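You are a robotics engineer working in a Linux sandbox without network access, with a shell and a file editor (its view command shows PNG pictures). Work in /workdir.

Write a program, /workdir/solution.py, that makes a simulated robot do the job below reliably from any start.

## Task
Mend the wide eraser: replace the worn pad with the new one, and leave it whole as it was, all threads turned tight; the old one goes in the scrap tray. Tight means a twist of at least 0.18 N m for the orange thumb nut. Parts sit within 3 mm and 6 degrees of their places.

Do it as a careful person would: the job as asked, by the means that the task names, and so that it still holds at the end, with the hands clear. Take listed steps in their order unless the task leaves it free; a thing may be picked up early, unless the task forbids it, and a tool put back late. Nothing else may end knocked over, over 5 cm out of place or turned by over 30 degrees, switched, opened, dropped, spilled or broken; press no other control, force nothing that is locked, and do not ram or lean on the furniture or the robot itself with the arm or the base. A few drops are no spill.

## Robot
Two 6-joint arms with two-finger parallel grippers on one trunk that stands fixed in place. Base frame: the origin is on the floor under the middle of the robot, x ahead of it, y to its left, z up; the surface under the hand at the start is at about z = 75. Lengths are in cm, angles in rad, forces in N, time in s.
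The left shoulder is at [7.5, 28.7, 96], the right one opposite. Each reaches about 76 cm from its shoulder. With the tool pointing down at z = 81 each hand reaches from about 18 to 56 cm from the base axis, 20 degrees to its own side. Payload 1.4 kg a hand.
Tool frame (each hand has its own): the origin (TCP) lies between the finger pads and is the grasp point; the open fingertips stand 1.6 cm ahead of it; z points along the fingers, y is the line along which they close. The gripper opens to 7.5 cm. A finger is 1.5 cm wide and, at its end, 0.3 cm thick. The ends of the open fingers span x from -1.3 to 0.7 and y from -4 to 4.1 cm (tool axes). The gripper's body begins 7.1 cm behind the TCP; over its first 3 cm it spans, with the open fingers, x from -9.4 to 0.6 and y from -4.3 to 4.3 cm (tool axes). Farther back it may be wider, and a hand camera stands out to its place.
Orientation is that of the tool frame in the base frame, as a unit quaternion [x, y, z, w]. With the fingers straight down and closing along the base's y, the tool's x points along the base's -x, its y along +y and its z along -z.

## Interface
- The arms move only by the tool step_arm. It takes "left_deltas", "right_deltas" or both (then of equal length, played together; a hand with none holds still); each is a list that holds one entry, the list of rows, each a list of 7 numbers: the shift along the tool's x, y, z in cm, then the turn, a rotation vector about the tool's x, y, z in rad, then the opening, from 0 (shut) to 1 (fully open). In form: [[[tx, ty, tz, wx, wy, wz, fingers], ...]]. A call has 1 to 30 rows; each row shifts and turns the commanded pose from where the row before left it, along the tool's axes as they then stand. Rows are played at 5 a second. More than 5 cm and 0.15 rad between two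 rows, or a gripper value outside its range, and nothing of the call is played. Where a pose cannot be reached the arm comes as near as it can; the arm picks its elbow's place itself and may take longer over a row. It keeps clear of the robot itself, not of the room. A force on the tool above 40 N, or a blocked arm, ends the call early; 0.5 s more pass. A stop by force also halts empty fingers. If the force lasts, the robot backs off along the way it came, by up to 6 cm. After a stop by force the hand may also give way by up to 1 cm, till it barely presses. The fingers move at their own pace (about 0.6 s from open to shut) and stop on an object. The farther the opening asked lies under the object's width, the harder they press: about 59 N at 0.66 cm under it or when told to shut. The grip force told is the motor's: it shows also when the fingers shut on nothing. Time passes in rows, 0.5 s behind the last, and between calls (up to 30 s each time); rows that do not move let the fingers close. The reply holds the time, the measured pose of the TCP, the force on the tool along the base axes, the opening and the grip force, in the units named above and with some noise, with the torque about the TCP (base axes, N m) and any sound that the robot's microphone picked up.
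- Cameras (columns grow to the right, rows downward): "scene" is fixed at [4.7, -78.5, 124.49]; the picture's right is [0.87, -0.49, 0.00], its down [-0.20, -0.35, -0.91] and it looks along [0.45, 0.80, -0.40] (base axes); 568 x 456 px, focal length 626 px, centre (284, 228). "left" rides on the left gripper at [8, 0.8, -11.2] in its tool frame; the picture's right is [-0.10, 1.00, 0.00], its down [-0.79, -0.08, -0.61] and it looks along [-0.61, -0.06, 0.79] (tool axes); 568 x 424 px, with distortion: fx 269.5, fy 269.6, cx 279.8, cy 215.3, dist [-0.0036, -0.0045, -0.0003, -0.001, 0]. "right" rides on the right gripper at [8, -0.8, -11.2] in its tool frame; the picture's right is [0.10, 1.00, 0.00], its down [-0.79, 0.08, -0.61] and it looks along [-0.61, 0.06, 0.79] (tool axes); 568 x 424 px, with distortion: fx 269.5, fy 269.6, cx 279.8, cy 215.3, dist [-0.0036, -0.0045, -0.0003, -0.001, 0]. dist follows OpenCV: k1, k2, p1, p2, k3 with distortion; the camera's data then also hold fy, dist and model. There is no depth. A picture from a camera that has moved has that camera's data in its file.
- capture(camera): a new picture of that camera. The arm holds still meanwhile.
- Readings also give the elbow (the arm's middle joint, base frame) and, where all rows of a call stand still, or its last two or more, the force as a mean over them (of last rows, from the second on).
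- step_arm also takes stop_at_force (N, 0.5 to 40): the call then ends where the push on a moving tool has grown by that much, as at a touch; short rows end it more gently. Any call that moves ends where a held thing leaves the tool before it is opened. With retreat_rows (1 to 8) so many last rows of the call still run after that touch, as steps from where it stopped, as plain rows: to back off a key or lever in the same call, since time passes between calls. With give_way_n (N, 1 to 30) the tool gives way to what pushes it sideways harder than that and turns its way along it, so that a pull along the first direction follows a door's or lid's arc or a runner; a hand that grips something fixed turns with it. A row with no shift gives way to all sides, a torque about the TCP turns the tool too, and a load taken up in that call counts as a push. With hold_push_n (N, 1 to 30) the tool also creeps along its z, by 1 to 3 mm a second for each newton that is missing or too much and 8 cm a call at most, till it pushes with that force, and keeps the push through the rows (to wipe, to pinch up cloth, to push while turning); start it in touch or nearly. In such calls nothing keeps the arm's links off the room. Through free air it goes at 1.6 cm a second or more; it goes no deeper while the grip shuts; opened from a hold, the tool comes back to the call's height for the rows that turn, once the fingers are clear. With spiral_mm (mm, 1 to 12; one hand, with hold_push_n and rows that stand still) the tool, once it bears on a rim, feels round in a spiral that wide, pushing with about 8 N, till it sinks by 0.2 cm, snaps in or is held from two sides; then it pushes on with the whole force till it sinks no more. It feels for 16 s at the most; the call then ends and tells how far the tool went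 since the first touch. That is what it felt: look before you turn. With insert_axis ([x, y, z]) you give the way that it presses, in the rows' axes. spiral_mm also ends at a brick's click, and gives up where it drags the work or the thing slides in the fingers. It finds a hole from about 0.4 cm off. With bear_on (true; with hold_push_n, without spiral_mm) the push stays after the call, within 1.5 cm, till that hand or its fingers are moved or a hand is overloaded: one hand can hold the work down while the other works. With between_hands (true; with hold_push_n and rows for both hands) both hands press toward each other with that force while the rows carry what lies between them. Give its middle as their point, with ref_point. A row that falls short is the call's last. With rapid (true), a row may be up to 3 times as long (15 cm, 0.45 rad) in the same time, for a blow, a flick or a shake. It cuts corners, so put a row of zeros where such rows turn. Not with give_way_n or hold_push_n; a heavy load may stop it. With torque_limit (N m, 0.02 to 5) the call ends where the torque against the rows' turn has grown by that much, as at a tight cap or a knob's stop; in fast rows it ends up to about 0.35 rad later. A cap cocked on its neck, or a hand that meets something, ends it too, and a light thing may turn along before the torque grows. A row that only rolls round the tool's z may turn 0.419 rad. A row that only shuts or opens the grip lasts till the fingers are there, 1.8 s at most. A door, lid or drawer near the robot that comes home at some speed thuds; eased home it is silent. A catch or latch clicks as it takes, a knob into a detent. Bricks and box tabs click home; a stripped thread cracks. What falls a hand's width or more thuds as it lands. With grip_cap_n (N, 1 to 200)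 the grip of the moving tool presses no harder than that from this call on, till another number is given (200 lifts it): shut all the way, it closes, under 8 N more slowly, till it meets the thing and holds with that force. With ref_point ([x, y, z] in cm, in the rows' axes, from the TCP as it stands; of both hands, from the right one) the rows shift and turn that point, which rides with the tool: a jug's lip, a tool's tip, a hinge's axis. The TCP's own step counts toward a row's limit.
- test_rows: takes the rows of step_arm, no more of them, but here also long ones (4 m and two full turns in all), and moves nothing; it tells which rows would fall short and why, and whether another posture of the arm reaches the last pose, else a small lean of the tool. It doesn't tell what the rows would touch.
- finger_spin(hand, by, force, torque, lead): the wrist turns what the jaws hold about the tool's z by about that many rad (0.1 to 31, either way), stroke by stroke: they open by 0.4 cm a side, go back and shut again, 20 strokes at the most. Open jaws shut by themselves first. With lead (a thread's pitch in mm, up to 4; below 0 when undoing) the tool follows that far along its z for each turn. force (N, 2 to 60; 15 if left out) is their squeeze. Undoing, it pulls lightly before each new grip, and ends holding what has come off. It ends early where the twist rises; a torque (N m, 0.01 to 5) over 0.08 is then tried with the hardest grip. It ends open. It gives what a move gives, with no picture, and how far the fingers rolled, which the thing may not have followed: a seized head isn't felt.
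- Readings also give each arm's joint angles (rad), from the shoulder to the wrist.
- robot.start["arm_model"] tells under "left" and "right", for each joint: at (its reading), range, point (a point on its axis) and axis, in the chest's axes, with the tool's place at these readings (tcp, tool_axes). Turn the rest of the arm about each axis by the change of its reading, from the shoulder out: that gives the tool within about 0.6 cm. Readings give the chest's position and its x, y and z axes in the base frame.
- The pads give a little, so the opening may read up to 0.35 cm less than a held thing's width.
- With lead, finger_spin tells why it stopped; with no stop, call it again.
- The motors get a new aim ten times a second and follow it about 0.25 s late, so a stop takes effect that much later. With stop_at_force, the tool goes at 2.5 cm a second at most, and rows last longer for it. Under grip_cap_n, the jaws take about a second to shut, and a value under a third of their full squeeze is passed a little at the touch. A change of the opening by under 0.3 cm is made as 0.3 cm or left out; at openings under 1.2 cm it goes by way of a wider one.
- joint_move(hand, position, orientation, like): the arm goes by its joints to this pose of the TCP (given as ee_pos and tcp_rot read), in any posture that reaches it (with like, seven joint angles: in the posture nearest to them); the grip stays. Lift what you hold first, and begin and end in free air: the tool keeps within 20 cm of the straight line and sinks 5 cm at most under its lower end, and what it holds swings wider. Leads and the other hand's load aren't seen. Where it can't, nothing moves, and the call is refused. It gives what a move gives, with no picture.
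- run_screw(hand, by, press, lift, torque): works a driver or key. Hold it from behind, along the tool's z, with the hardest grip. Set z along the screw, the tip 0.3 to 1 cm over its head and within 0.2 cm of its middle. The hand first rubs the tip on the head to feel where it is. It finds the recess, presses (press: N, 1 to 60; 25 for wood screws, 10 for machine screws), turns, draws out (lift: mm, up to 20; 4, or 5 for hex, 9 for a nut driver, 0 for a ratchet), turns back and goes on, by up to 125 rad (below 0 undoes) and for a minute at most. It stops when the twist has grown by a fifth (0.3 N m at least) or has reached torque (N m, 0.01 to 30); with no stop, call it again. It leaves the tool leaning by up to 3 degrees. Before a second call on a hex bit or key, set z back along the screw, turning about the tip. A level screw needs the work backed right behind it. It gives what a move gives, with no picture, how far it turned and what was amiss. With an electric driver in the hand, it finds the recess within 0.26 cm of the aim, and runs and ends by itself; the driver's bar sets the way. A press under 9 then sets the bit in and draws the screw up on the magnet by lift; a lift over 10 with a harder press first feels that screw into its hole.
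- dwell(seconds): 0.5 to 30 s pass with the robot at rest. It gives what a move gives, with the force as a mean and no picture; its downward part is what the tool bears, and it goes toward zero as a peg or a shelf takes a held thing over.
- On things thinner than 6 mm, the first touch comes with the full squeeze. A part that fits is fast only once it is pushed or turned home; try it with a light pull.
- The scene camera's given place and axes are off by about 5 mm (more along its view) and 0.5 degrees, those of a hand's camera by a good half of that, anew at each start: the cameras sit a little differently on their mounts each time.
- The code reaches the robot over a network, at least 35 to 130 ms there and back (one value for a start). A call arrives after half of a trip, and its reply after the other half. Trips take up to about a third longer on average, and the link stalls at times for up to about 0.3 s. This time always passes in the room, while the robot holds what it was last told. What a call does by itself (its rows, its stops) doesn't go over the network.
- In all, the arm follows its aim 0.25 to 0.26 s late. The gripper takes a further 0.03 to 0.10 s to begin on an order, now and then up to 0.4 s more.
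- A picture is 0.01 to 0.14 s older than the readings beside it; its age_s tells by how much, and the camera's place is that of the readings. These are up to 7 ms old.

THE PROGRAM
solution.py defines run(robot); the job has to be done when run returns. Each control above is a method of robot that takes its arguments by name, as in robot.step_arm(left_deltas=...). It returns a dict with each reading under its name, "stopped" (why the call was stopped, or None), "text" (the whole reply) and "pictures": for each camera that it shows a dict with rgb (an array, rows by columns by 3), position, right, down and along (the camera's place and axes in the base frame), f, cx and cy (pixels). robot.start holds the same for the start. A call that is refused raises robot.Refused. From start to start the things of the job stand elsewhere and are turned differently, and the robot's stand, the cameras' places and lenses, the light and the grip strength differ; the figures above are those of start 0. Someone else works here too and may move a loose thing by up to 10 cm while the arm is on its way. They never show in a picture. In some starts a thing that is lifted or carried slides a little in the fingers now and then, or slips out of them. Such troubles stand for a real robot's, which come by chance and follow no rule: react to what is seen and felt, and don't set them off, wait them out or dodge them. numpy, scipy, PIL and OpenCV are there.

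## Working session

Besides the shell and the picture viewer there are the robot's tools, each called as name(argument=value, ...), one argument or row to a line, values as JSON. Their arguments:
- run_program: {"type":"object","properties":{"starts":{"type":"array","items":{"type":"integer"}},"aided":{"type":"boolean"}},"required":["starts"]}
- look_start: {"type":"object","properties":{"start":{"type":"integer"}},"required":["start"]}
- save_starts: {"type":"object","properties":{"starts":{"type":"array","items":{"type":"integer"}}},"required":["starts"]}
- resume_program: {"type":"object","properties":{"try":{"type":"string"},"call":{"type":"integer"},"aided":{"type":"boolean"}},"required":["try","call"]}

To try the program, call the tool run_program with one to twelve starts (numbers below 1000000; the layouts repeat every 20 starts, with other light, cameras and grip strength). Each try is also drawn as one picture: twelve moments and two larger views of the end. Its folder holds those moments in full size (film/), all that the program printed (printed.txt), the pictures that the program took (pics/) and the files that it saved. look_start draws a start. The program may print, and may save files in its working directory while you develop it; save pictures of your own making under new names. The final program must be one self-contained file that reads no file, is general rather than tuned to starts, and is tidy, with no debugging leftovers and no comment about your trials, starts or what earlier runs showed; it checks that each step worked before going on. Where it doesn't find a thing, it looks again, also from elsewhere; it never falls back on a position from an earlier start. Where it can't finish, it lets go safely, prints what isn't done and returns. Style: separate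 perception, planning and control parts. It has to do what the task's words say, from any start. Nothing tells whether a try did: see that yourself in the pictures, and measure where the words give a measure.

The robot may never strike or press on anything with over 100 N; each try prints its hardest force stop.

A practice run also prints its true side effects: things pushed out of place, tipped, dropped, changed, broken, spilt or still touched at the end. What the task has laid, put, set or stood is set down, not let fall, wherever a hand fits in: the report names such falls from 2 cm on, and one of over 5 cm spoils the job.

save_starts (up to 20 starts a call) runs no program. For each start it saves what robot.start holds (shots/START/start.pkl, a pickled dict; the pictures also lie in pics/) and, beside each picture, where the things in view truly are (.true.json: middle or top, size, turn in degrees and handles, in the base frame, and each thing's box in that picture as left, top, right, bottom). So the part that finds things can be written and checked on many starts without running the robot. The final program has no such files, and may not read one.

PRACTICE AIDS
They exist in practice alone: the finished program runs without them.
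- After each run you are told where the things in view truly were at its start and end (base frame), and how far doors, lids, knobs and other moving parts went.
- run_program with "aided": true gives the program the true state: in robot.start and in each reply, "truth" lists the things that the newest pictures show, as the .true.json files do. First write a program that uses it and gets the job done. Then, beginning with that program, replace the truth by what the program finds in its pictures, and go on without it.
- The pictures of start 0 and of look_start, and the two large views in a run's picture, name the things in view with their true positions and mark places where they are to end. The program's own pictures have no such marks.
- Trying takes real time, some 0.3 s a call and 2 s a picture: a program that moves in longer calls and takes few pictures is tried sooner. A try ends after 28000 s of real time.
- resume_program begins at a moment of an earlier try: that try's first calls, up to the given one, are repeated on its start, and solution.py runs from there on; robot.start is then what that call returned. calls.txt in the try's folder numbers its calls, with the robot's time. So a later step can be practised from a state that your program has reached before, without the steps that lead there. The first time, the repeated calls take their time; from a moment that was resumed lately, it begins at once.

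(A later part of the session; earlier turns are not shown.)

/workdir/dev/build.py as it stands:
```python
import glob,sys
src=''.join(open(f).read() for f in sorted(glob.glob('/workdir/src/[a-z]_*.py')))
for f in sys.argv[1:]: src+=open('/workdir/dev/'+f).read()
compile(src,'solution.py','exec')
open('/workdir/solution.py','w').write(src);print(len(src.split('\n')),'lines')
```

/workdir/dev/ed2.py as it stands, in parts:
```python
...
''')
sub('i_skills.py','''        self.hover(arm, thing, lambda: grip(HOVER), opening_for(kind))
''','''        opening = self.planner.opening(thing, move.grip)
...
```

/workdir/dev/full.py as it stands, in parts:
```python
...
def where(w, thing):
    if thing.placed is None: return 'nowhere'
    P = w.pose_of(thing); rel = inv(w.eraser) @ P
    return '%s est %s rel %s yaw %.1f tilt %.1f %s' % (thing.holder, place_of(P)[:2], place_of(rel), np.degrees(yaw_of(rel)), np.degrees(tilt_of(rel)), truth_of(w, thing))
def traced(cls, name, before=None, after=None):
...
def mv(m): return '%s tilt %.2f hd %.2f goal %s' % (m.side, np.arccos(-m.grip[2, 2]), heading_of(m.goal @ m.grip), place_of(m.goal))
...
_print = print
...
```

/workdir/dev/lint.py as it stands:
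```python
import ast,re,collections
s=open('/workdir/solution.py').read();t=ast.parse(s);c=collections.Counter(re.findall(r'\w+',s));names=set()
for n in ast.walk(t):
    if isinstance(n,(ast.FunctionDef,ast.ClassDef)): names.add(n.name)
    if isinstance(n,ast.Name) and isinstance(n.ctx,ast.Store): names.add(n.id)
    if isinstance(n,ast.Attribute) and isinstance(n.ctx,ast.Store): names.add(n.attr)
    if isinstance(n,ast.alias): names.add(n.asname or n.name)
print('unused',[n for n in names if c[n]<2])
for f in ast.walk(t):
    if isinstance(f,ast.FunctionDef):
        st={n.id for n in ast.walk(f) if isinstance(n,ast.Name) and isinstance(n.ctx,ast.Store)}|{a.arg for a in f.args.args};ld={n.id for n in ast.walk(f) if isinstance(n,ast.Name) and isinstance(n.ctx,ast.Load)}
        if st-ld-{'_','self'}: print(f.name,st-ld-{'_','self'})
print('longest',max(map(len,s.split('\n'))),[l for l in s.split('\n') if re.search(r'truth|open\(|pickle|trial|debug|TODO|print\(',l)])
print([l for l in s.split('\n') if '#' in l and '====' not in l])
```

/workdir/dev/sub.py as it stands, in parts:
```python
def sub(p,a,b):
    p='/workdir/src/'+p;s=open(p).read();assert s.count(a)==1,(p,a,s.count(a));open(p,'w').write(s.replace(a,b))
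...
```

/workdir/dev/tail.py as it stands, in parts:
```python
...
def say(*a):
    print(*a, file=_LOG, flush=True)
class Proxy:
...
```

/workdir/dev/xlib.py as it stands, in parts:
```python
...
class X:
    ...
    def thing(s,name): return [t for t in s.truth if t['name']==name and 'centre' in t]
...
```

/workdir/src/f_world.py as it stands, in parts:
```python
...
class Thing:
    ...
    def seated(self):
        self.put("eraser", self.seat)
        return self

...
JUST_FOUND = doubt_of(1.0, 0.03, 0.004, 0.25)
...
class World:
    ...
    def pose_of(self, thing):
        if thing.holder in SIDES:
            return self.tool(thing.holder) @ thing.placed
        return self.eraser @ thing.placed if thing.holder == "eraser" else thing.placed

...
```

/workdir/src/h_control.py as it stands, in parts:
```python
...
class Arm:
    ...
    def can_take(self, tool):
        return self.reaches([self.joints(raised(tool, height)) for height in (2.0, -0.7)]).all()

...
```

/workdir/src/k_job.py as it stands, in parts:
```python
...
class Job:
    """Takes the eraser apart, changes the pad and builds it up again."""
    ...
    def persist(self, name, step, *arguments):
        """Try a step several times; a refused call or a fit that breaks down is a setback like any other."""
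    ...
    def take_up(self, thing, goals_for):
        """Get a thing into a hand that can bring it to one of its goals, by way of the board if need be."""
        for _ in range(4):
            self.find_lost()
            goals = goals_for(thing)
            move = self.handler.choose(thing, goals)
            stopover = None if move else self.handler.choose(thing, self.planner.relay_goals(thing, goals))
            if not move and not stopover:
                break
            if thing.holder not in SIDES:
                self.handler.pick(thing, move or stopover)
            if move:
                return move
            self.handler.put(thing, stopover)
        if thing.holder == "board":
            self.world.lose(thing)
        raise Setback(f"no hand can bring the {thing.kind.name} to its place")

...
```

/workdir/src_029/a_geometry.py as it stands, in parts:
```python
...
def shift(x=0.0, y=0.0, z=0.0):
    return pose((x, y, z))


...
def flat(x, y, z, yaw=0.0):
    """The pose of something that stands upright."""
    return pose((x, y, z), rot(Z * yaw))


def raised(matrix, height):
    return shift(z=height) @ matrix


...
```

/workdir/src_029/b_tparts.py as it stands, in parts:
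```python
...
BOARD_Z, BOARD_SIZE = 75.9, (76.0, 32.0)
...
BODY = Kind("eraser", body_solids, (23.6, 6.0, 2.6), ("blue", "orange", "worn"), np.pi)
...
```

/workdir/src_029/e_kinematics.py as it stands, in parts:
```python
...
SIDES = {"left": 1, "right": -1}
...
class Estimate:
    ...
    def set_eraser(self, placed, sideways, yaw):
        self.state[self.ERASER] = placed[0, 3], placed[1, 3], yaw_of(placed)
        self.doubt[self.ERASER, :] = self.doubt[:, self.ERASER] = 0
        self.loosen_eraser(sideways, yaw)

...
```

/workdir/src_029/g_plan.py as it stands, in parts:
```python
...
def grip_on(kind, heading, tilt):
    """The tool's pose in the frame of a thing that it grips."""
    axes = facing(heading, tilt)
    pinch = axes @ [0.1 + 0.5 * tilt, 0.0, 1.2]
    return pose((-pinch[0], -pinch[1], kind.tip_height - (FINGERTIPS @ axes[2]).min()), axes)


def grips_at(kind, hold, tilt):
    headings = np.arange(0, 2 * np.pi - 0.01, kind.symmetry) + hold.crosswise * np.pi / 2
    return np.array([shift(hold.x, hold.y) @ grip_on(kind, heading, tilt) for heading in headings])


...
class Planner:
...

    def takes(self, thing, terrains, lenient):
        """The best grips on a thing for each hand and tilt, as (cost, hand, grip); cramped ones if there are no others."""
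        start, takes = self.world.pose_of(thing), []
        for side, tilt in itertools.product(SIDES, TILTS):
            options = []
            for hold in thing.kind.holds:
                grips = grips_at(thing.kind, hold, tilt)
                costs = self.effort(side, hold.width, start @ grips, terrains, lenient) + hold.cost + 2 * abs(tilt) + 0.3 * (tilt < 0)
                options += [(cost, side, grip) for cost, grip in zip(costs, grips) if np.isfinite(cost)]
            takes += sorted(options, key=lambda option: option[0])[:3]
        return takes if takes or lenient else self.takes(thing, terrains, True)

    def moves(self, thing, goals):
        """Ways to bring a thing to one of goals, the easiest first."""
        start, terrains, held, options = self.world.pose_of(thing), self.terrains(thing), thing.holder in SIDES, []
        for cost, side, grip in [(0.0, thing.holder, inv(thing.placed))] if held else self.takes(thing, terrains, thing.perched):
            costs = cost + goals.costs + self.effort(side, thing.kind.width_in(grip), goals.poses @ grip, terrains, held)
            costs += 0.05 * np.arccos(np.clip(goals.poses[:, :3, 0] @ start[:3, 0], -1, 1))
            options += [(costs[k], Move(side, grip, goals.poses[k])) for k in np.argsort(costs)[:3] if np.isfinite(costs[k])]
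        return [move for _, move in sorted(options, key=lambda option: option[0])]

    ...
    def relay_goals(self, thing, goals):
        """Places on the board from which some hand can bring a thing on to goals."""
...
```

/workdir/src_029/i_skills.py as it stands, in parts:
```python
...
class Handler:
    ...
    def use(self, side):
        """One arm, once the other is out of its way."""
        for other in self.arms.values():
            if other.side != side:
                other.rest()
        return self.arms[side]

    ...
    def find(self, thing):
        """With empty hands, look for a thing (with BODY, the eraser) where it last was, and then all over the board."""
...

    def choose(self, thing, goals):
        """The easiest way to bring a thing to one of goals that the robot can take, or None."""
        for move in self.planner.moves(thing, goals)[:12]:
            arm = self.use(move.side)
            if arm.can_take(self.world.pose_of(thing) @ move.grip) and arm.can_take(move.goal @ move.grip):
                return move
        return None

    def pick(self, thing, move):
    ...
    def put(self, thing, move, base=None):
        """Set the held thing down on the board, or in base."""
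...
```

```bash
cd /workdir; tail -n 75 runs/030_start136/calls.txt | cut -c1-170; sed -n 200,364p src/f_world.py
```

```text
290 497.8 s step_arm
291 500.7 s step_arm
292 500.8 s capture
293 502.0 s step_arm
294 503.4 s step_arm
295 503.5 s capture
296 503.8 s test_rows
297 503.9 s test_rows
298 506.6 s step_arm
299 506.6 s capture
300 507.4 s test_rows
301 510.4 s step_arm
302 510.5 s capture
303 514.3 s step_arm
304 514.4 s test_rows
305 521.1 s step_arm
306 523.6 s step_arm
307 523.6 s capture
308 530.9 s step_arm
309 533.3 s step_arm
310 533.4 s test_rows
311 533.5 s test_rows
312 533.6 s test_rows
313 533.9 s test_rows
314 534.0 s test_rows
315 534.1 s test_rows
316 534.2 s test_rows
317 534.3 s test_rows
318 534.5 s test_rows
319 534.6 s test_rows
320 537.8 s step_arm
321 537.9 s capture
322 541.8 s step_arm
323 541.9 s test_rows
324 548.5 s step_arm
325 550.9 s step_arm
326 551.0 s capture
327 558.5 s step_arm
328 560.9 s step_arm
329 561.0 s test_rows
330 564.2 s step_arm
331 564.3 s capture
332 568.2 s step_arm
333 568.3 s test_rows
334 575.0 s step_arm
335 577.4 s step_arm
336 577.5 s capture
337 585.6 s step_arm
338 588.0 s step_arm
339 588.1 s test_rows
340 588.2 s test_rows
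341 588.3 s test_rows
342 588.6 s test_rows
343 588.7 s test_rows
344 588.8 s test_rows
345 589.0 s test_rows
346 589.0 s test_rows
347 589.1 s test_rows
348 589.3 s test_rows
349 592.5 s step_arm
350 592.6 s capture
351 596.2 s step_arm
352 596.3 s test_rows
353 603.1 s step_arm
354 605.5 s step_arm
355 605.6 s capture
356 613.1 s step_arm
357 615.5 s step_arm
358 615.8 s test_rows
359 619.0 s step_arm
360 619.1 s capture
361 619.8 s test_rows
362 626.2 s step_arm
363 626.3 s capture
364 633.8 s step_arm
        self.estimate.loosen_eraser(0.02, 0.001)
        match, before = self.match_eraser(tries=4), copy.deepcopy(self.estimate)
        score, support, spread = match.fit.score, match.fit.support, np.sqrt(np.trace(match.doubt[:2, :2]))
        if score < 0.56 and support > 90:
            self.estimate.loosen_eraser(0.7, 0.06)
            wider = self.match_eraser(tries=12)
            if wider.fit.score > max(score + 0.08, 0.52) and wider.fit.support > 70:
                self.take_in(wider)
                return True
            self.estimate.restore(before)
        if score < 0.52 and support > 30 and self.find_eraser(max(score + 0.12, 0.52)):
            return True
        if score > np.interp(spread, (0.3, 0.7, 1.5), (0.36, 0.44, 0.55)) and support > 30:
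            self.take_in(match)
            return True
        if self.eye in SIDES and support > 100 and (score < self.faintest or spread > 0.8):
            self.missed_by = self.eye
        return False

    def find_eraser(self, least):
        """Search the whole picture for a fit of the eraser that scores at least so much."""
        before, found = copy.deepcopy(self.estimate), []
        for place in likely_places(self.view, self.camera(), BODY, self.hiding(BODY), 2):
            for along in (0.0, -2.0, 2.0):
                half_turns = np.round((yaw_of(before.eraser()) - yaw_of(place)) / np.pi)
                self.estimate.set_eraser(place @ flat(along, 0, 0, np.pi * half_turns), 1.5, 0.1)
                match = self.match_eraser(tries=4)
                if match.fit.score > least and match.fit.support > 120:
                    self.take_in(match)
                    found.append((match.fit, copy.deepcopy(self.estimate)))
                self.estimate.restore(before)
        if not found:
            return False
        fit, afresh = max(found, key=lambda entry: entry[0].merit)
        match = self.match_eraser(tries=0, start=fit.placed) if self.eraser_known else None
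        if match and match.fit.score > fit.score - 0.04 and match.surprise < 4.5:
            self.take_in(match)
        else:
            self.estimate.restore(afresh)
            self.estimate.loosen_eraser(0.3, 0.01)
            self.estimate.loosen_feet(0.5 * self.eraser_known)
        return True

    def glimpse_turn(self, side, tool):
        """How far the eraser has turned under a hand that is bent by a load and held near tool; None if unclear."""
        self.develop(side, self.link.picture(side))
        guess = inv(tool @ self.mounts[side]) @ self.eraser
        doubt = carried(doubt_of(0.15, 0.15, 0.03, 0.06), inv(tool @ PINCH) @ self.eraser)
        fit = best_fit(self.view, self.eraser_solids(), guess, doubt, self.hiding(BODY), 0.55, 12)
        return yaw_of(inv(guess) @ fit.placed) if fit.score > 0.42 else None

    def look_after_lift(self, side, earlier):
        """Like look; but it tells if the eraser has come up too, that is, still shows as it did earlier."""
        picture, held = self.link.picture(side), self.held_by(side)
        self.develop(side, picture)
        doubt = carried(doubt_of(0.15, 0.15, 0.07, 0.03), inv(held.placed) @ self.mounts[side] @ earlier)
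        hanging = best_fit(self.view, self.eraser_solids(), earlier, doubt, self.hiding(BODY), tries=4)
        risen = (self.camera() @ hanging.placed @ held.seat)[2, 3] - (self.eraser @ held.seat)[2, 3]
        if risen > 0.6 and hanging.support > 60 and hanging.score > max(self.match_eraser(tries=4).fit.score + 0.1, 0.4):
            return True
        self.study(side, picture)
        return False

    def grasped(self, thing, side, grip):
        """The jaws have centred and squared a thing, which was to be gripped with the tool at grip."""
        off = to_twist(inv(self.tool(side) @ PINCH) @ self.pose_of(thing) @ grip @ PINCH) * [1, 0, 1, 0, 1, 0]
        grasp = PINCH @ from_twist(off) @ inv(grip @ PINCH)
        thing.put(side, grasp, carried(IN_JAWS, inv(PINCH) @ grasp))

    def follow_held(self):
        """Refine how a thing lies in the fingers; only a clearly better fit tells that it has slid."""
        thing, mount = self.held_by(self.eye), self.mounts[self.eye]
        if thing is None:
            return
        down = np.append(self.tool(self.eye)[2, :3] * [1, 0, 1], np.zeros(3))
        firm, slid = (thing.doubt + carried(doubt, inv(PINCH) @ thing.placed)
                      for doubt in (IN_JAWS / 50, SLID_IN_JAWS + 0.5 ** 2 * np.outer(down, down)))
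        guess, others = inv(mount) @ thing.placed, self.hiding(thing)
        fit = best_fit(self.view, thing.kind.solids(), guess, firm, others, tries=0)
        wider = best_fit(self.view, thing.kind.solids(), guess, slid, others, 0.7, 12) if fit.score < 0.7 else fit
        if wider.score > max(fit.score + 0.13, 0.55) and wider.merit > fit.merit and Match(wider, guess, None, slid).surprise < 4:
            fit = wider
        if fit.score > 0.42:
            thing.placed, thing.doubt = mount @ fit.placed, fit.doubt

    def follow(self, thing):
        """Find a loose thing in the newest picture: where it was, or else anywhere.

        Tells whether it shows; None means that its place is hidden."""
        kind, others = thing.kind, self.hiding(thing)

        def best(places, doubt, least, tries=4):
            matches = [self.match(kind.solids(), lambda _, place=place: place, doubt, others, tries=tries) for place in places]
            matches = [match for match in matches if match.fit.score >= least and match.fit.support > 14 + 4 * kind.size[0]
                       and not self.has_twin_at(thing, self.camera() @ match.fit.placed)]
            return max(matches, key=lambda match: match.fit.merit, default=None)

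        match = best([thing.placed], thing.doubt, 0.0) if thing.holder == "board" else None
        if thing.holder == "board" and not match:
            return None
        if not match or match.fit.score < 0.55:
            match = best(self.places_for(thing, others), JUST_FOUND, max(0.56, match.fit.score + 0.1 if match else 0)) or match
        if thing.holder is None and thing.placed is not None and thing is not self.tray:
            perch = best(self.perches_for(thing), PERCHED, 0.3, 0)
            perch = perch and best([self.camera() @ perch.fit.placed], PERCHED, 0.52, 8)
            if perch and (not match or perch.fit.merit > 1.25 * match.fit.merit):
                match = perch
        if not match or match.fit.score < 0.42:
            return False
        self.note_place(thing, match)
        return True

    def has_twin_at(self, thing, placed):
        """Whether another thing of the same shape is known to lie at a pose."""
        twins = [other for other in self.things if other is not thing and other.holder and other.kind.size == thing.kind.size]
        return any(norm(place_of(self.pose_of(twin)) - place_of(placed)) < 0.75 * thing.kind.size[0] for twin in twins)

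    def places_for(self, thing, others):
        places = likely_places(self.view, self.camera(), thing.kind, others)
        turns = (0.0,) if thing.kind.round or thing.kind is FRAME else (0.0, np.pi / 2)
        return [place @ turn(Z * by) for place in places for by in turns if self.over_edge(place_of(place)) < 1]

    def perches_for(self, thing):
        terrain = Terrain(self.bodies([thing], hands=False), None, 0.0)
        height = NUT_FREE if thing.kind is NUT else thing.seat[2, 3]
        seats = [self.eraser @ shift(x, 0, height) for x in (STUDS if thing.kind.round else [thing.seat[0, 3]])]
        return seats + likely_perches(self.view, self.camera(), thing.kind, terrain, thing.placed)

    def note_place(self, thing, match):
        if thing is not self.tray and match.fit.score > 0.55:
            self.take_in(match)
        seen = self.camera() @ match.fit.placed
        if thing.placed is not None:
            change = yaw_of(seen) - yaw_of(thing.placed)
            seen = seen @ turn(Z * ((0 if thing.kind.round else wrap(change, np.pi)) - change))
        floor = self.floor_under(thing, seen)
        if thing is self.tray or self.eye not in SIDES or seen[2, 3] < floor + 0.6 and tilt_of(seen) < 0.12:
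            thing.put("board", flat(*seen[:2, 3], floor, yaw_of(seen)), ON_BOARD)
        else:
            thing.put("board", seen, PERCHED)

    def floor_under(self, thing, placed):
        inside = thing is not self.tray and self.tray.holder and (np.abs((inv(self.tray.placed) @ placed)[:2, 3]) < (7, 6)).all()
        return BOARD_Z + TRAY_FLOOR if inside else BOARD_Z

    def in_tray(self, thing):
        return thing.lies_flat and self.floor_under(thing, thing.placed) > BOARD_Z

    def offset_from_seat(self, thing):
        """How a part that should be on the eraser lies against its place, or None if it does not show there."""
        doubt = doubt_of(0.03, 0.25, 0.01, 0.04) if thing.kind.round else doubt_of(0.1, 0.2, 0.05, 0.04)
        fit = self.match(thing.kind.solids(), lambda state: self.estimate.eraser(state) @ thing.placed, doubt,
                         self.hiding(thing), enough=0.75).fit
        if fit.score < 0.5 or fit.support < 12:
            return None
        return inv(self.eraser @ thing.placed) @ self.camera() @ fit.placed

    def map_board(self):
        shades = seen_from_above(self.view, self.camera(), 0.0, self.hiding())
        self.ground += 1.0 * is_shade(shades, "board") - is_shade(shades, "wood") - 0.3 * is_shade(shades, "grey")
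        self.board = board_place(np.clip(self.ground, -1, 1))

    def over_edge(self, points):
        """How far points lie outside the board."""
        return (np.abs(apply(inv(self.board), points)[..., :2]) - np.array(BOARD_SIZE) / 2).max(axis=-1)
```

```bash
cd /workdir/dev; cat tail.py full.py; cat core.py
```

```text
# ---------------------------------------------------------------- development tail
import os, pickle, sys, time, traceback
np.set_printoptions(precision=2, suppress=True, linewidth=200)
START = int(os.getcwd().split('start')[-1].split('_')[0]) if 'start' in os.getcwd() else -1
_LOG = None
def say(*a):
    print(*a, file=_LOG, flush=True)
class Proxy:
    def __init__(s, robot):
        global _LOG
        _LOG = open('log.txt', 'w')
        s._r = robot; s.start = robot.start; s.Refused = robot.Refused; s.f = open('log0.pkl', 'wb'); s.part = 0; s.n = -1; s.truth = robot.start.get('truth'); s.t = 0
        s.keep('start', {}, robot.start)
    def keep(s, name, k, r):
        s.n += 1
        if s.f.tell() > 30e6: s.part += 1; s.f = open('log%d.pkl' % s.part, 'wb')
        q = dict(r)
        if 'pictures' in q:
            q['pictures'] = {c: {**P, 'rgb': cv2.imencode('.png', P['rgb'], [cv2.IMWRITE_PNG_COMPRESSION, 1])[1]} for c, P in r['pictures'].items()}
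        pickle.dump((name, k, q), s.f); s.f.flush()
    def note(s, name, data):
        pickle.dump((name, s.n, data), s.f); s.f.flush()
    def __getattr__(s, name):
        def f(**k):
            r = getattr(s._r, name)(**k)
            if r.get('truth'): s.truth = r['truth']
            s.t = r.get('t', s.t)
            s.keep(name, k, r)
            if name != 'capture':
                notes = [l for l in r['text'].split('\n') if not l.startswith(('t:', 'stops so', 'chest', 'left_', 'right_', 'left joints', 'right joints'))]
                if notes and (name != 'test_rows' or 'short' in r['text']): say('  #%d %s:' % (s.n, name), ' | '.join(notes)[:400])
            return r
        return f
    def things(s, name): return [t for t in s.truth or () if t['name'] == name and 'centre' in t]
def snapshot(w):
    return dict(x=w.estimate.state.copy(), P=w.estimate.doubt.copy(), last=dict(w.estimate.last_seen), things=[(t.holder, t.placed, t.doubt) for t in w.things],
                board=w.board, known=w.eraser_known, tints=dict(w.tints), mounts=dict(w.mounts),
                reply={k: v for k, v in w.link.reply.items() if k not in ('pictures', 'truth', 'arm_model')})
_study = World.study
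def study(w, camera, picture):
    r = w.link.robot
    r.note('before', snapshot(w)); t0 = time.process_time(); w._fits = []
    _study(w, camera, picture)
    r.note('after', snapshot(w))
    b = r.things('wide eraser body'); E = w.eraser
    say('  #%d t%.0f look %s %s E %.2f %.2f %.1f' % (r.n, r.t, camera, w.eraser_in_view, E[0, 3], E[1, 3], np.degrees(yaw_of(E))),
        'true', b and (b[0]['centre'][:2], b[0]['yaw']), ' '.join(w._fits[:5]), 'cpu %.1f' % (time.process_time() - t0))
World.study = study
_match = World.match
def match(w, *a, **k):
    m = _match(w, *a, **k)
    getattr(w, '_fits', []).append('%.2f/%d' % (m.fit.score, m.fit.support))
    return m
World.match = match
NAMES = {'nut': 'orange thumb nut', 'washer': 'thick brass washer', 'frame': 'pad frame', 'new pad': 'new pad', 'worn pad': 'worn pad', 'scrap tray': 'scrap tray'}
def truth_of(w, thing):
    r = w.link.robot; T = r.things(NAMES[thing.kind.name]) + (r.things('outer felt pad') if thing.kind is NEW_PAD else [])
    if not T or thing.placed is None: return None
    p = place_of(w.pose_of(thing)); t = min(T, key=lambda t: norm(np.array(t['centre'][:2]) - p[:2])); b = r.things('wide eraser body')
    s = 'true %s yaw %s tilt %s z %.1f' % (t['centre'][:2], t['yaw'], t['tilt'], t['foot_top_z'][0] - BOARD_Z)
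    if b:
        y = np.radians(b[0]['yaw']); y = yaw_of(w.eraser) + wrap(y - yaw_of(w.eraser), np.pi)
        s += ' rel %s' % apply(inv(flat(*b[0]['centre'][:2], 0, y)), t['centre'])[0, :2]
    return s
def where(w, thing):
    if thing.placed is None: return 'nowhere'
    P = w.pose_of(thing); rel = inv(w.eraser) @ P
    return '%s est %s rel %s yaw %.1f tilt %.1f %s' % (thing.holder, place_of(P)[:2], place_of(rel), np.degrees(yaw_of(rel)), np.degrees(tilt_of(rel)), truth_of(w, thing))
def traced(cls, name, before=None, after=None):
    f = getattr(cls, name)
    def g(s, *a, **k):
        if before: say(before(s, *a, **k))
        r = f(s, *a, **k)
        if after:
            m = after(s, r, *a, **k)
            if m: say(m)
        return r
    setattr(cls, name, g)
def mv(m): return '%s tilt %.2f hd %.2f goal %s' % (m.side, np.arccos(-m.grip[2, 2]), heading_of(m.goal @ m.grip), place_of(m.goal))
traced(Job, 'persist', lambda s, name, *a: '== #%d t%.0f %s' % (s.world.link.robot.n, s.world.link.robot.t, name))
traced(Handler, 'pick', lambda s, t, m: ' pick %s %s' % (t.kind.name, mv(m)), lambda s, r, t, m: ' picked o %.2f %s' % (s.arms[m.side].opening, where(s.world, t)))
traced(Handler, 'put', None, lambda s, r, t, *a: ' put %s' % where(s.world, t))
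traced(Handler, 'insert', None, lambda s, r, t, *a: ' inserted')
traced(Handler, 'find', lambda s, t: ' find %s' % (t if t is BODY else t.kind).name)
traced(World, 'follow', None, lambda s, r, t: '   follow %s %s %s | %s' % (t.kind.name, r, ' '.join(s._fits[-3:]), where(s, t)))
traced(World, 'offset_from_seat', None, lambda s, r, t: '   offset %s %s %s %s' % (t.kind.name, s._fits[-1], None if r is None else to_twist(r), truth_of(s, t)))
traced(World, 'study', None, lambda s, r, c, p: s.held_by(c) and '     held %s' % where(s, s.held_by(c)))
traced(Spanner, 'choose_sweep', None, lambda s, r, *a: ' %s %.2f %.2f..%.2f' % (s.sweep.side, s.sweep.tilt, s.sweep.low, s.sweep.high))
traced(Spanner, 'turn_pressed', None, lambda s, r, a, b, p: '   pressed %.2f->%.2f twist %.3f T %.2f F %s' % (a, b, r, s.world.link.read(s.arm.side, 'torque')[2], s.world.link.read(s.arm.side, 'wrist_force')))
traced(Spanner, 'tighten', None, lambda s, r, p: ' TWIST %.3f' % r[0])
traced(World, 'glimpse_turn', None, lambda s, r, *a: '   #%d glimpse %s true %s nuts %s' % (s.link.robot.n, None if r is None else round(np.degrees(r), 1), [t['yaw'] for t in s.link.robot.things('wide eraser body')], [(t['yaw'], t['foot_top_z'][0]) for t in s.link.robot.things('orange thumb nut')]))
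traced(World, 'lose', lambda s, t: '   LOSE %s %s' % (t.kind.name, where(s, t)))
traced(Arm, 'creep', None, lambda s, r, e, *a: '   #%d crept miss %s F %s' % (s.link.robot.n, place_of(s.tool) - place_of(e), s.link.read(s.side, 'wrist_force')))
traced(World, 'look_after_lift', None, lambda s, r, *a: r and '   CAME ALONG')
_best_fit = best_fit
def best_fit(view, solids, guess, doubt, others, *a, **k):
    f = _best_fit(view, solids, guess, doubt, others, *a, **k)
    if sys._getframe(1).f_code.co_name == 'look_after_lift': say('   hanging %.2f/%d' % (f.score, f.support))
    return f
_print = print
def print(*a, **k):
    _print(*a, **k)
    if 'file' not in k: say('!!', *a)
def run(robot):
    robot = Proxy(robot)
    try: Job(robot).run()
    except Exception: say(traceback.format_exc()); _print(traceback.format_exc()[-400:])
import glob,pickle,sys,os,time
for _f in sorted(glob.glob('/workdir/src/[a-z]_*.py')): exec(compile(open(_f).read(),_f,'exec'),globals())
np.set_printoptions(precision=2,suppress=True,linewidth=170)
sys.path.insert(0,'/workdir/dev')
from mont import mont,lab
def load(n): return pickle.load(open(glob.glob('/workdir/runs/%03d_*'%n)[0]+'/log.pkl','rb'))
def read_tool(r,h): return pose(r[h+'_ee_pos'],Rotation.from_quat(r[h+'_tcp_rot']).as_matrix())
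def draw(view,items,s=3,crop=None,pad=15):
    im=cv2.convertScaleAbs(view.rgb[:,:,::-1],alpha=110/view.rgb.mean());im=cv2.resize(im,None,fx=s,fy=s,interpolation=cv2.INTER_CUBIC)
    allp=[]
    for o,placed in items:
        if not len(o.points): continue
        px=o.in_picture(view,placed)[0];a=agreement(view,o,placed);allp.append(px)
        for p,v in zip(px,a):
            q=np.round((p+.5)*s-.5).astype(int);im[max(q[1],0):q[1]+2,max(q[0],0):q[0]+2]=(0,255,0) if v>.45 else (255,0,255)
    if crop=='auto' and allp:
        a=np.vstack(allp);crop=[*np.maximum(a.min(0)-pad,0).astype(int),*(a.max(0)+pad).astype(int)]
    if crop is not None and crop!='auto': im=im[int(crop[1]*s):int(crop[3]*s),int(crop[0]*s):int(crop[2]*s)]
    return im
```

```bash
cd /workdir/dev; cat sub.py; cat > e1.py <<'E'
from sub import *
g='g_plan';
sub(g,'''def grips_at(kind, hold, tilt):
    headings = np.arange(0, 2 * np.pi - 0.01, kind.symmetry) + hold.crosswise * np.pi / 2
    return np.array([shift(hold.x, hold.y) @ grip_on(kind, heading, tilt) for heading in headings])
''','''def grips_at(kind, hold, tilt, shy=0.0):
    """The grips at one of a thing's holds, or shy of it by so much."""
    headings = np.arange(0, 2 * np.pi - 0.01, kind.symmetry) + hold.crosswise * np.pi / 2
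    return np.array([flat(hold.x, hold.y, 0, heading) @ shift(shy) @ grip_on(kind, 0, tilt) for heading in headings])
''')
sub(g,'def takes(self, thing, terrains, lenient):','def takes(self, thing, terrains, shy, lenient):')
sub(g,'grips = grips_at(thing.kind, hold, tilt)\n','grips = grips_at(thing.kind, hold, tilt, shy)\n')
sub(g,'self.takes(thing, terrains, True)','self.takes(thing, terrains, shy, True)')
sub(g,'def moves(self, thing, goals):','def moves(self, thing, goals, shy=0.0):')
sub(g,'self.takes(thing, terrains, thing.perched)','self.takes(thing, terrains, shy, thing.perched)')
sub('i_skills','''    def choose(self, thing, goals):
        """The easiest way to bring a thing to one of goals that the robot can take, or None."""
        for move in self.planner.moves(thing, goals)[:12]:
            arm = self.use(move.side)
            if arm.can_take(self.world.pose_of(thing) @ move.grip) and arm.can_take(move.goal @ move.grip):
                return move
        return None
''','''    def choose(self, thing, goals, shy=0.0):
        """The easiest way to bring a thing to one of goals that the robot can take, or None."""
        for move in self.planner.moves(thing, goals, shy)[:12]:
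            arm = self.use(move.side)
            if arm.can_take(self.world.pose_of(thing) @ move.grip) and arm.can_take(move.goal @ move.grip):
                return move
        return None

    def choose_stopover(self, thing, goals):
        """A way to a place from which a thing can go on to goals; if its middle is out of reach, it is pinched shy of that."""
        places = self.planner.relay_goals(thing, goals)
        return next(filter(None, (self.choose(thing, places, shy) for shy in (0.0, 0.45, 0.85))), None)
''')
sub('k_job','self.handler.choose(thing, self.planner.relay_goals(thing, goals))','self.handler.choose_stopover(thing, goals)')
E
grep -n "def flat" -A4 ../src/a_geometry.py; grep -n "def shift" -A3 ../src/a_geometry.py
```

```text
def sub(p,a,b):
    p='/workdir/src/'+p;s=open(p).read();assert s.count(a)==1,(p,a,s.count(a));open(p,'w').write(s.replace(a,b))
def between_(p,a,b,new):
    p='/workdir/src/'+p;s=open(p).read();i=s.index(a);j=s.index(b,i) if b else len(s);open(p,'w').write(s[:i]+new+s[j:])
64:def flat(x, y, z, yaw=0.0):
65-    """The pose of something that stands upright."""
66-    return pose((x, y, z), rot(Z * yaw))
67-
68-
56:def shift(x=0.0, y=0.0, z=0.0):
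57-    return pose((x, y, z))
58-
59-
```

```bash
cd /workdir/dev; sed -i "s/'g_plan'/'g_plan.py'/; s/'i_skills'/'i_skills.py'/; s/'k_job'/'k_job.py'/" e1.py; ./py e1.py; cat > shy.py <<'E'


def run(robot):
    pics = {}; T = []
    for c in ('left', 'right', 'scene'):
        r = robot.capture(camera=c); pics[c] = r['pictures'][c]
        T += [t for t in r.get('truth', []) if 'centre' in t and not any(t['name'] == u['name'] and t['centre'] == u['centre'] for u in T)]
    class Start:
        def __getattr__(s, n): return {**robot.start, 'pictures': pics} if n == 'start' else getattr(robot, n)
    job = Job(Proxy(Start())); w = job.world
    def P(n): return sorted([flat(*t['centre'][:2], BOARD_Z, np.radians(t['yaw'])) for t in T if t['name'] == n], key=lambda p: p[0, 3])
    say([(t['name'], t['centre']) for t in T])
    traced(Handler, 'choose', None, lambda s, r, t, g, shy=0: ' choose shy %.2f -> %s | %s' % (shy, r and mv(r), where(s.world, t)))
    try:
        w.estimate.set_eraser(P('wide eraser body')[0], 1.0, .05); w.eraser_known = True
        w.board = P('mending board')[0]; w.tray.put('board', P('scrap tray')[0], JUST_FOUND); w.new_pad.seated()
        w.worn_pad.put('board', raised(P('worn pad')[0], .4), JUST_FOUND)
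        for ts, n in ((w.nuts, 'orange thumb nut'), (w.washers, 'thick brass washer')):
            for t in ts: t.put(None, None)
            for t, p in zip(ts, P(n)): t.put('board', p, JUST_FOUND)
        for side in SIDES: w.missed_by = side; job.handler.find(BODY)
        job.handler.find(w.washers[0])
        job.persist('washer', job.seat, w.washers[0])
    except Exception: say(traceback.format_exc()); _print(traceback.format_exc()[-400:])
E
./py build.py tail.py full.py shy.py
```

```text
2432 lines
```

resume_program(
  try="030_start136",
  call=302,
  aided=true,
)

```text
start 136: the program ran to its end; ended at 611 s after 60 calls; force stops 0; side effects: none; picture: runs/031_start136/film.png
truly, at the start (base frame, cm): wide eraser body middle [27.9, 20.2, 78.8], turned -39.0 degrees; outer felt pad middle [24.3, 23.1, 79.6], turned -39.0 degrees; new pad middle [32.5, 41.1, 77.4], turned 69.0 degrees; outer felt pad middle [31.6, 17.2, 79.6], turned -39.0 degrees; pad frame middle [27.9, 20.2, 78.9], turned -39.0 degrees; thick brass washer middle [20.1, 26.5, 79.7], turned -39.0 degrees; thick brass washer middle [35.7, 13.9, 79.7], turned -39.0 degrees; orange thumb nut middle [20.1, 26.5, 80.8], turned -39.0 degrees; orange thumb nut middle [35.7, 13.9, 80.8], turned -39.0 degrees; worn pad middle [27.9, 20.2, 79.6], turned -39.0 degrees; scrap tray top [38.8, 1.0, 76.3], turned 13.0 degrees; mending board middle [31.2, 10.8, 75.4], turned -78.0 degrees; scrap tray middle [38.8, 1.0, 77.4], turned 13.0 degrees; eraser leaflet middle [57.9, 23.9, 88.3], turned -76.0 degrees; small whiteboard middle [38.6, 67.8, 75.4], turned -75.0 degrees
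truly, at the end (base frame, cm): wide eraser body middle [27.5, 20.1, 78.8], turned -38.0 degrees; outer felt pad middle [23.8, 23.0, 79.6], turned -38.0 degrees; new pad middle [27.6, 20.1, 79.6], turned -37.0 degrees; outer felt pad middle [31.3, 17.2, 79.6], turned -38.0 degrees; pad frame middle [27.5, 20.1, 78.9], turned -37.0 degrees; thick brass washer middle [19.6, 26.1, 79.7], turned -67.0 degrees; orange thumb nut middle [26.1, 10.5, 76.6], turned 46.0 degrees; orange thumb nut middle [25.7, 4.1, 76.6], turned 2.0 degrees; worn pad middle [38.9, 1.0, 77.8], turned -47.0 degrees; scrap tray top [38.8, 1.0, 76.3], turned 13.0 degrees; mending board middle [31.2, 10.8, 75.4], turned -78.0 degrees; scrap tray middle [38.8, 1.0, 77.4], turned 13.0 degrees; eraser leaflet middle [57.9, 23.9, 88.3], turned -76.0 degrees
```

```bash
cd /workdir; cut -c1-260 runs/031_start136/log.txt
```

```text
[('wide eraser body', [27.7, 20.2, 78.8]), ('outer felt pad', [24.0, 23.1, 79.6]), ('new pad', [27.7, 20.2, 79.6]), ('outer felt pad', [31.4, 17.3, 79.6]), ('pad frame', [27.8, 20.2, 78.9]), ('thick brass washer', [17.0, 18.1, 76.3]), ('thick brass washer', [4
 find eraser
  #3 t513 look left True E 28.34 20.51 -39.7 true ([27.7, 20.2], -38.0) 0.77/415 cpu 0.2
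 find eraser
  #7 t522 look right True E 28.27 20.44 -40.4 true ([27.7, 20.2], -38.0) 0.66/497 cpu 0.2
 find washer
  #11 t530 look left True E 28.11 20.42 -39.1 true ([27.7, 20.2], -38.0) 0.60/288 cpu 0.3
   follow washer None 0.60/288 0.00/0 | board est [17.  18.1] rel [-7.16 -8.82  0.  ] yaw -0.9 tilt 0.0 true [17.0, 18.1] yaw -40.0 tilt 0 z 0.0 rel [-7.14 -8.24]
  #16 t543 look right True E 28.14 20.40 -38.7 true ([27.7, 20.2], -38.0) 0.67/207 cpu 0.1
   follow washer True 0.67/207 0.67/58 | board est [17.26 18.3 ] rel [-7.16 -8.39  0.  ] yaw -1.4 tilt 0.0 true [17.0, 18.1] yaw -40.0 tilt 0 z 0.0 rel [-7.14 -8.24]
== #16 t543 washer
 choose shy 0.00 -> None | board est [17.26 18.3 ] rel [-7.16 -8.39  0.  ] yaw -1.4 tilt 0.0 true [17.0, 18.1] yaw -40.0 tilt 0 z 0.0 rel [-7.14 -8.24]
 choose shy 0.00 -> None | board est [17.26 18.3 ] rel [-7.16 -8.39  0.  ] yaw -1.4 tilt 0.0 true [17.0, 18.1] yaw -40.0 tilt 0 z 0.0 rel [-7.14 -8.24]
  #17 test_rows: right hand would fall short: row 1, 2, 3, 4, 5 (row 1: the arm would meet the robot's body; short by 2.0 cm and 0.471 rad; another posture of the arm reaches the last pose)
  #18 test_rows: right hand would fall short: row 1, 2, 3, 4, 5 (row 1: the arm would meet the robot's body; short by 2.0 cm and 0.471 rad; another posture of the arm reaches the last pose)
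  #19 test_rows: right hand would fall short: row 1, 2, 3, 4, 5 (row 1: the arm would meet the robot's body; short by 2.0 cm and 0.471 rad; another posture of the arm reaches the last pose)
 choose shy 0.45 -> left tilt 0.00 hd 0.09 goal [33.26 26.3  75.9 ] | board est [17.26 18.3 ] rel [-7.16 -8.39  0.  ] yaw -1.4 tilt 0.0 true [17.0, 18.1] yaw -40.0 tilt 0 z 0.0 rel [-7.14 -8.24]
 pick washer left tilt 0.00 hd 0.09 goal [33.26 26.3  75.9 ]
  #25 t557 look left True E 28.07 20.37 -38.7 true ([27.7, 20.2], -38.0) 0.65/90 cpu 0.1
   follow washer None 0.65/90 0.00/0 | board est [17.26 18.3 ] rel [-7.15 -8.37  0.  ] yaw -1.3 tilt 0.0 true [17.0, 18.1] yaw -40.0 tilt 0 z 0.0 rel [-7.14 -8.24]
  #27 t560 look left False E 28.07 20.37 -38.7 true ([27.7, 20.2], -38.0) 0.00/0 cpu 0.1
   follow washer None 0.00/0 0.00/0 | board est [17.26 18.3 ] rel [-7.15 -8.37  0.  ] yaw -1.3 tilt 0.0 true [17.0, 18.1] yaw -40.0 tilt 0 z 0.0 rel [-7.14 -8.24]
  #29 t562 look left False E 28.07 20.37 -38.7 true ([27.7, 20.2], -38.0) 0.00/0 cpu 0.1
     held left est [17.27 18.23] rel [-7.1  -8.42 -0.  ] yaw -1.2 tilt 0.1 true [17.0, 18.1] yaw -40.0 tilt 0 z 0.0 rel [-7.14 -8.24]
   #30 crept miss [-0.05  0.04 -0.09] F [-0.2, 0.2, -0.5]
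  #31 t564 look left False E 28.07 20.37 -38.7 true ([27.7, 20.2], -38.0) 0.00/0 cpu 0.1
     held left est [17.21 18.26] rel [-7.17 -8.43  1.71] yaw -1.3 tilt 0.2 true [17.0, 18.2] yaw -40.0 tilt 0 z 1.7 rel [-7.2  -8.16]
 picked o 2.06 left est [17.21 18.26] rel [-7.17 -8.43  1.71] yaw -1.3 tilt 0.2 true [17.0, 18.2] yaw -40.0 tilt 0 z 1.7 rel [-7.2  -8.16]
  #33 t570 look left True E 28.11 20.34 -39.0 true ([27.7, 20.2], -38.0) 0.50/315 0.49/318 0.22/439 0.20/490 0.29/411 cpu 2.2
     held left est [33.8  26.27] rel [0.68 8.19 1.21] yaw -2.4 tilt 17.1 true [33.2, 26.2] yaw -42.0 tilt 22 z 0.8 rel [0.64 8.11]
   #34 crept miss [ 0.16 -0.06  0.5 ] F [-0.2, 0.3, 1.6]
  #37 t577 look left True E 28.02 20.31 -38.9 true ([27.7, 20.2], -38.0) 0.61/354 cpu 0.2
   follow washer True 0.61/354 0.90/77 | board est [33.42 26.24] rel [0.47 8.   0.  ] yaw -1.0 tilt 0.0 true [33.1, 26.1] yaw -40.0 tilt 0 z 0.0 rel [0.62 7.97]
 put board est [33.42 26.24] rel [0.47 8.   0.  ] yaw -1.0 tilt 0.0 true [33.1, 26.1] yaw -40.0 tilt 0 z 0.0 rel [0.62 7.97]
 choose shy 0.00 -> left tilt 0.17 hd -0.68 goal [20.25 26.59 79.3 ] | board est [33.42 26.24] rel [0.47 8.   0.  ] yaw -1.0 tilt 0.0 true [33.1, 26.1] yaw -40.0 tilt 0 z 0.0 rel [0.62 7.97]
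 pick washer left tilt 0.17 hd -0.68 goal [20.25 26.59 79.3 ]
  #41 t580 look left True E 28.09 20.35 -38.8 true ([27.7, 20.2], -38.0) 0.60/327 cpu 0.2
   follow washer True 0.60/327 0.81/69 | board est [33.41 26.28] rel [0.41 7.96 0.  ] yaw -1.1 tilt 0.0 true [33.1, 26.1] yaw -40.0 tilt 0 z 0.0 rel [0.62 7.97]
  #43 t583 look left True E 28.10 20.34 -38.8 true ([27.7, 20.2], -38.0) 0.58/285 cpu 0.3
   follow washer True 0.58/285 0.85/75 | board est [33.41 26.26] rel [0.43 7.94 0.  ] yaw -1.1 tilt 0.0 true [33.1, 26.1] yaw -40.0 tilt 0 z 0.0 rel [0.62 7.97]
  #45 t586 look left True E 28.12 20.36 -38.7 true ([27.7, 20.2], -38.0) 0.60/298 cpu 0.3
     held left est [33.41 26.24] rel [ 0.45  7.9  -0.01] yaw -1.2 tilt 0.3 true [33.1, 26.1] yaw -40.0 tilt 0 z 0.0 rel [0.62 7.97]
   #46 crept miss [-0.11 -0.04 -0.24] F [0.3, 0.2, 0.0]
  #47 t588 look left True E 28.09 20.32 -38.8 true ([27.7, 20.2], -38.0) 0.58/353 cpu 0.3
     held left est [33.3  26.21] rel [0.37 7.86 1.54] yaw -1.3 tilt 0.2 true [32.9, 26.1] yaw -40.0 tilt 0 z 1.6 rel [0.47 7.85]
 picked o 2.11 left est [33.3  26.21] rel [0.37 7.86 1.54] yaw -1.3 tilt 0.2 true [32.9, 26.1] yaw -40.0 tilt 0 z 1.6 rel [0.47 7.85]
  #49 t594 look left True E 28.08 20.35 -38.9 true ([27.7, 20.2], -38.0) 0.51/127 0.51/127 0.14/301 0.15/319 0.16/266 cpu 3.1
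     held left est [20.41 26.59] rel [-9.89  0.04  7.47] yaw -30.1 tilt 0.6 true [20.0, 26.4] yaw -69.0 tilt 1 z 7.3 rel [-9.88  0.15]
  #51 t599 look left True E 28.08 20.34 -38.8 true ([27.7, 20.2], -38.0) 0.44/117 0.44/115 0.13/236 0.14/324 0.09/350 cpu 3.1
     held left est [20.3  26.56] rel [-9.96 -0.03  6.47] yaw -30.0 tilt 0.1 true [20.0, 26.4] yaw -68.0 tilt 1 z 6.4 rel [-9.88  0.15]
   #52 crept miss [-0.05  0.01  0.06] F [0.2, -0.1, -0.1]
   #53 crept miss [0.03 0.01 0.47] F [1.1, 0.7, 6.5]
  #54 t607 look left True E 28.09 20.32 -38.8 true ([27.7, 20.2], -38.0) 0.38/123 0.39/122 0.09/255 0.07/180 0.09/262 cpu 1.8
     held left est [20.35 26.62] rel [-9.98  0.06  3.37] yaw -30.2 tilt 0.8 true [20.0, 26.4] yaw -69.0 tilt 0 z 3.4 rel [-9.88  0.15]
 inserted
  #57 t611 look left True E 27.98 20.31 -38.4 true ([27.5, 20.1], -38.0) 0.57/321 cpu 0.3
   offset washer 0.75/61 [-0.02 -0.08  0.04  0.   -0.    0.  ] true [19.6, 26.1] yaw -67.0 tilt 0 z 3.4 rel [-9.92 -0.14]
```

```bash
cd /workdir/dev; ./py build.py; ./py lint.py; md5sum ../solution.py; diff ../runs/029_start125/solution.py ../solution.py; rm -rf ../src_032; cp -r ../src ../src_032; (./py plan.py 1 7 9 & ./py plan.py 14 16 2; wait); df -h /workdir | tail -1
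```

```text
2299 lines
unused []
outline {'eye'}
longest 142 ['def footprint(kind, yaw):', '    shapes = [footprint(kind, yaw) for yaw in yaws]', '        print("Not done: " + "; ".join(step[0] for step in steps) if steps else "The eraser is mended.")', '                print(f"While trying to {name}: {setback}.")']
['# Geometry: poses are 4 x 4 matrices, lengths are in cm and angles in rad', '# Perception: solids, their outlines and what they hide', '# Perception: the things of the job, each with its origin in the middle of its underside', '# Perception: pictures and their colours', "# Perception: fitting a shape's outline to a picture", '# Perception: searching a picture for a thing', '# Perception: where the hands truly are', '# Perception: what is known of the room', '# Planning: room for the hands', '# Planning: which hand does what, and along which way', '# Control: one arm', '# Control: looking for things, taking them up and putting them down', '# Control: turning the nuts', '# The job']
4a93b225ed096aff3607111a17a13358  ../solution.py
1340c1340,1341
< def grips_at(kind, hold, tilt):
---
> def grips_at(kind, hold, tilt, shy=0.0):
>     """The grips at one of a thing's holds, or shy of it by so much."""
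1342c1343
<     return np.array([shift(hold.x, hold.y) @ grip_on(kind, heading, tilt) for heading in headings])
---
>     return np.array([flat(hold.x, hold.y, 0, heading) @ shift(shy) @ grip_on(kind, 0, tilt) for heading in headings])
1535c1536
<     def takes(self, thing, terrains, lenient):
---
>     def takes(self, thing, terrains, shy, lenient):
1541c1542
<                 grips = grips_at(thing.kind, hold, tilt)
---
>                 grips = grips_at(thing.kind, hold, tilt, shy)
1545c1546
<         return takes if takes or lenient else self.takes(thing, terrains, True)
---
>         return takes if takes or lenient else self.takes(thing, terrains, shy, True)
1547c1548
<     def moves(self, thing, goals):
---
>     def moves(self, thing, goals, shy=0.0):
1550c1551
<         for cost, side, grip in [(0.0, thing.holder, inv(thing.placed))] if held else self.takes(thing, terrains, thing.perched):
---
>         for cost, side, grip in [(0.0, thing.holder, inv(thing.placed))] if held else self.takes(thing, terrains, shy, thing.perched):
1831c1832
<     def choose(self, thing, goals):
---
>     def choose(self, thing, goals, shy=0.0):
1833c1834
<         for move in self.planner.moves(thing, goals)[:12]:
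---
>         for move in self.planner.moves(thing, goals, shy)[:12]:
1838a1840,1844
>     def choose_stopover(self, thing, goals):
>         """A way to a place from which a thing can go on to goals; if its middle is out of reach, it is pinched shy of that."""
>         places = self.planner.relay_goals(thing, goals)
>         return next(filter(None, (self.choose(thing, places, shy) for shy in (0.0, 0.45, 0.85))), None)
> 
2225c2231
<             stopover = None if move else self.handler.choose(thing, self.planner.relay_goals(thing, goals))
---
>             stopover = None if move else self.handler.choose_stopover(thing, goals)
1 res1 [r 0.00 4.0] nR0.00 wL0.00 [r 0.00 3.4] nR0.00 wR0.00 fR0.00 oR0.00 pL0.00 fR0.00 wR0.00 nR0.00 wL0.00 nR0.00 4s
14 res1 [l 0.00 4.0] nL0.00 wL0.00 [r 0.00 3.1] nL0.00 wR0.00 fR0.00 oR0.00 pL0.00 fR0.00 wR0.00 nL0.00 wL0.00 nL0.00 4s
16 res1 [l -0.33 2.1] nL0.17 wL0.17 [l 0.00 4.0] nL0.00 wL0.00 fL0.00 oL0.00 pL0.00 fL0.00 wL0.00 nL0.00 wL0.17 nL0.17 4s
7 res1 [l 0.00 4.0] nL0.00 wL0.00 [l 0.00 2.5] nR0.00 wL0.00 fR0.17 oR0.17 pL0.17 fR0.17 wL0.00 nR0.00 wL0.00 nL0.00 5s
9 res1 [l 0.62 2.2] nL0.48 wR0.48 [r 0.00 4.0] nR0.00 wR0.00 fR0.17 oR0.17 relayL0.48 pR0.33 fR0.17 wR0.00 nR0.00 wR0.48 nL0.48 4s
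2 res1 [l 0.00 4.0] nL0.00 wL0.00 [l 0.17 3.8] nL0.17 wL0.17 fL0.00 oL0.48 pL0.00 fL0.00 wL0.17 nL0.00 wL0.00 nL0.00 4s
/dev/vda        252G   13G   69G  16% /
```

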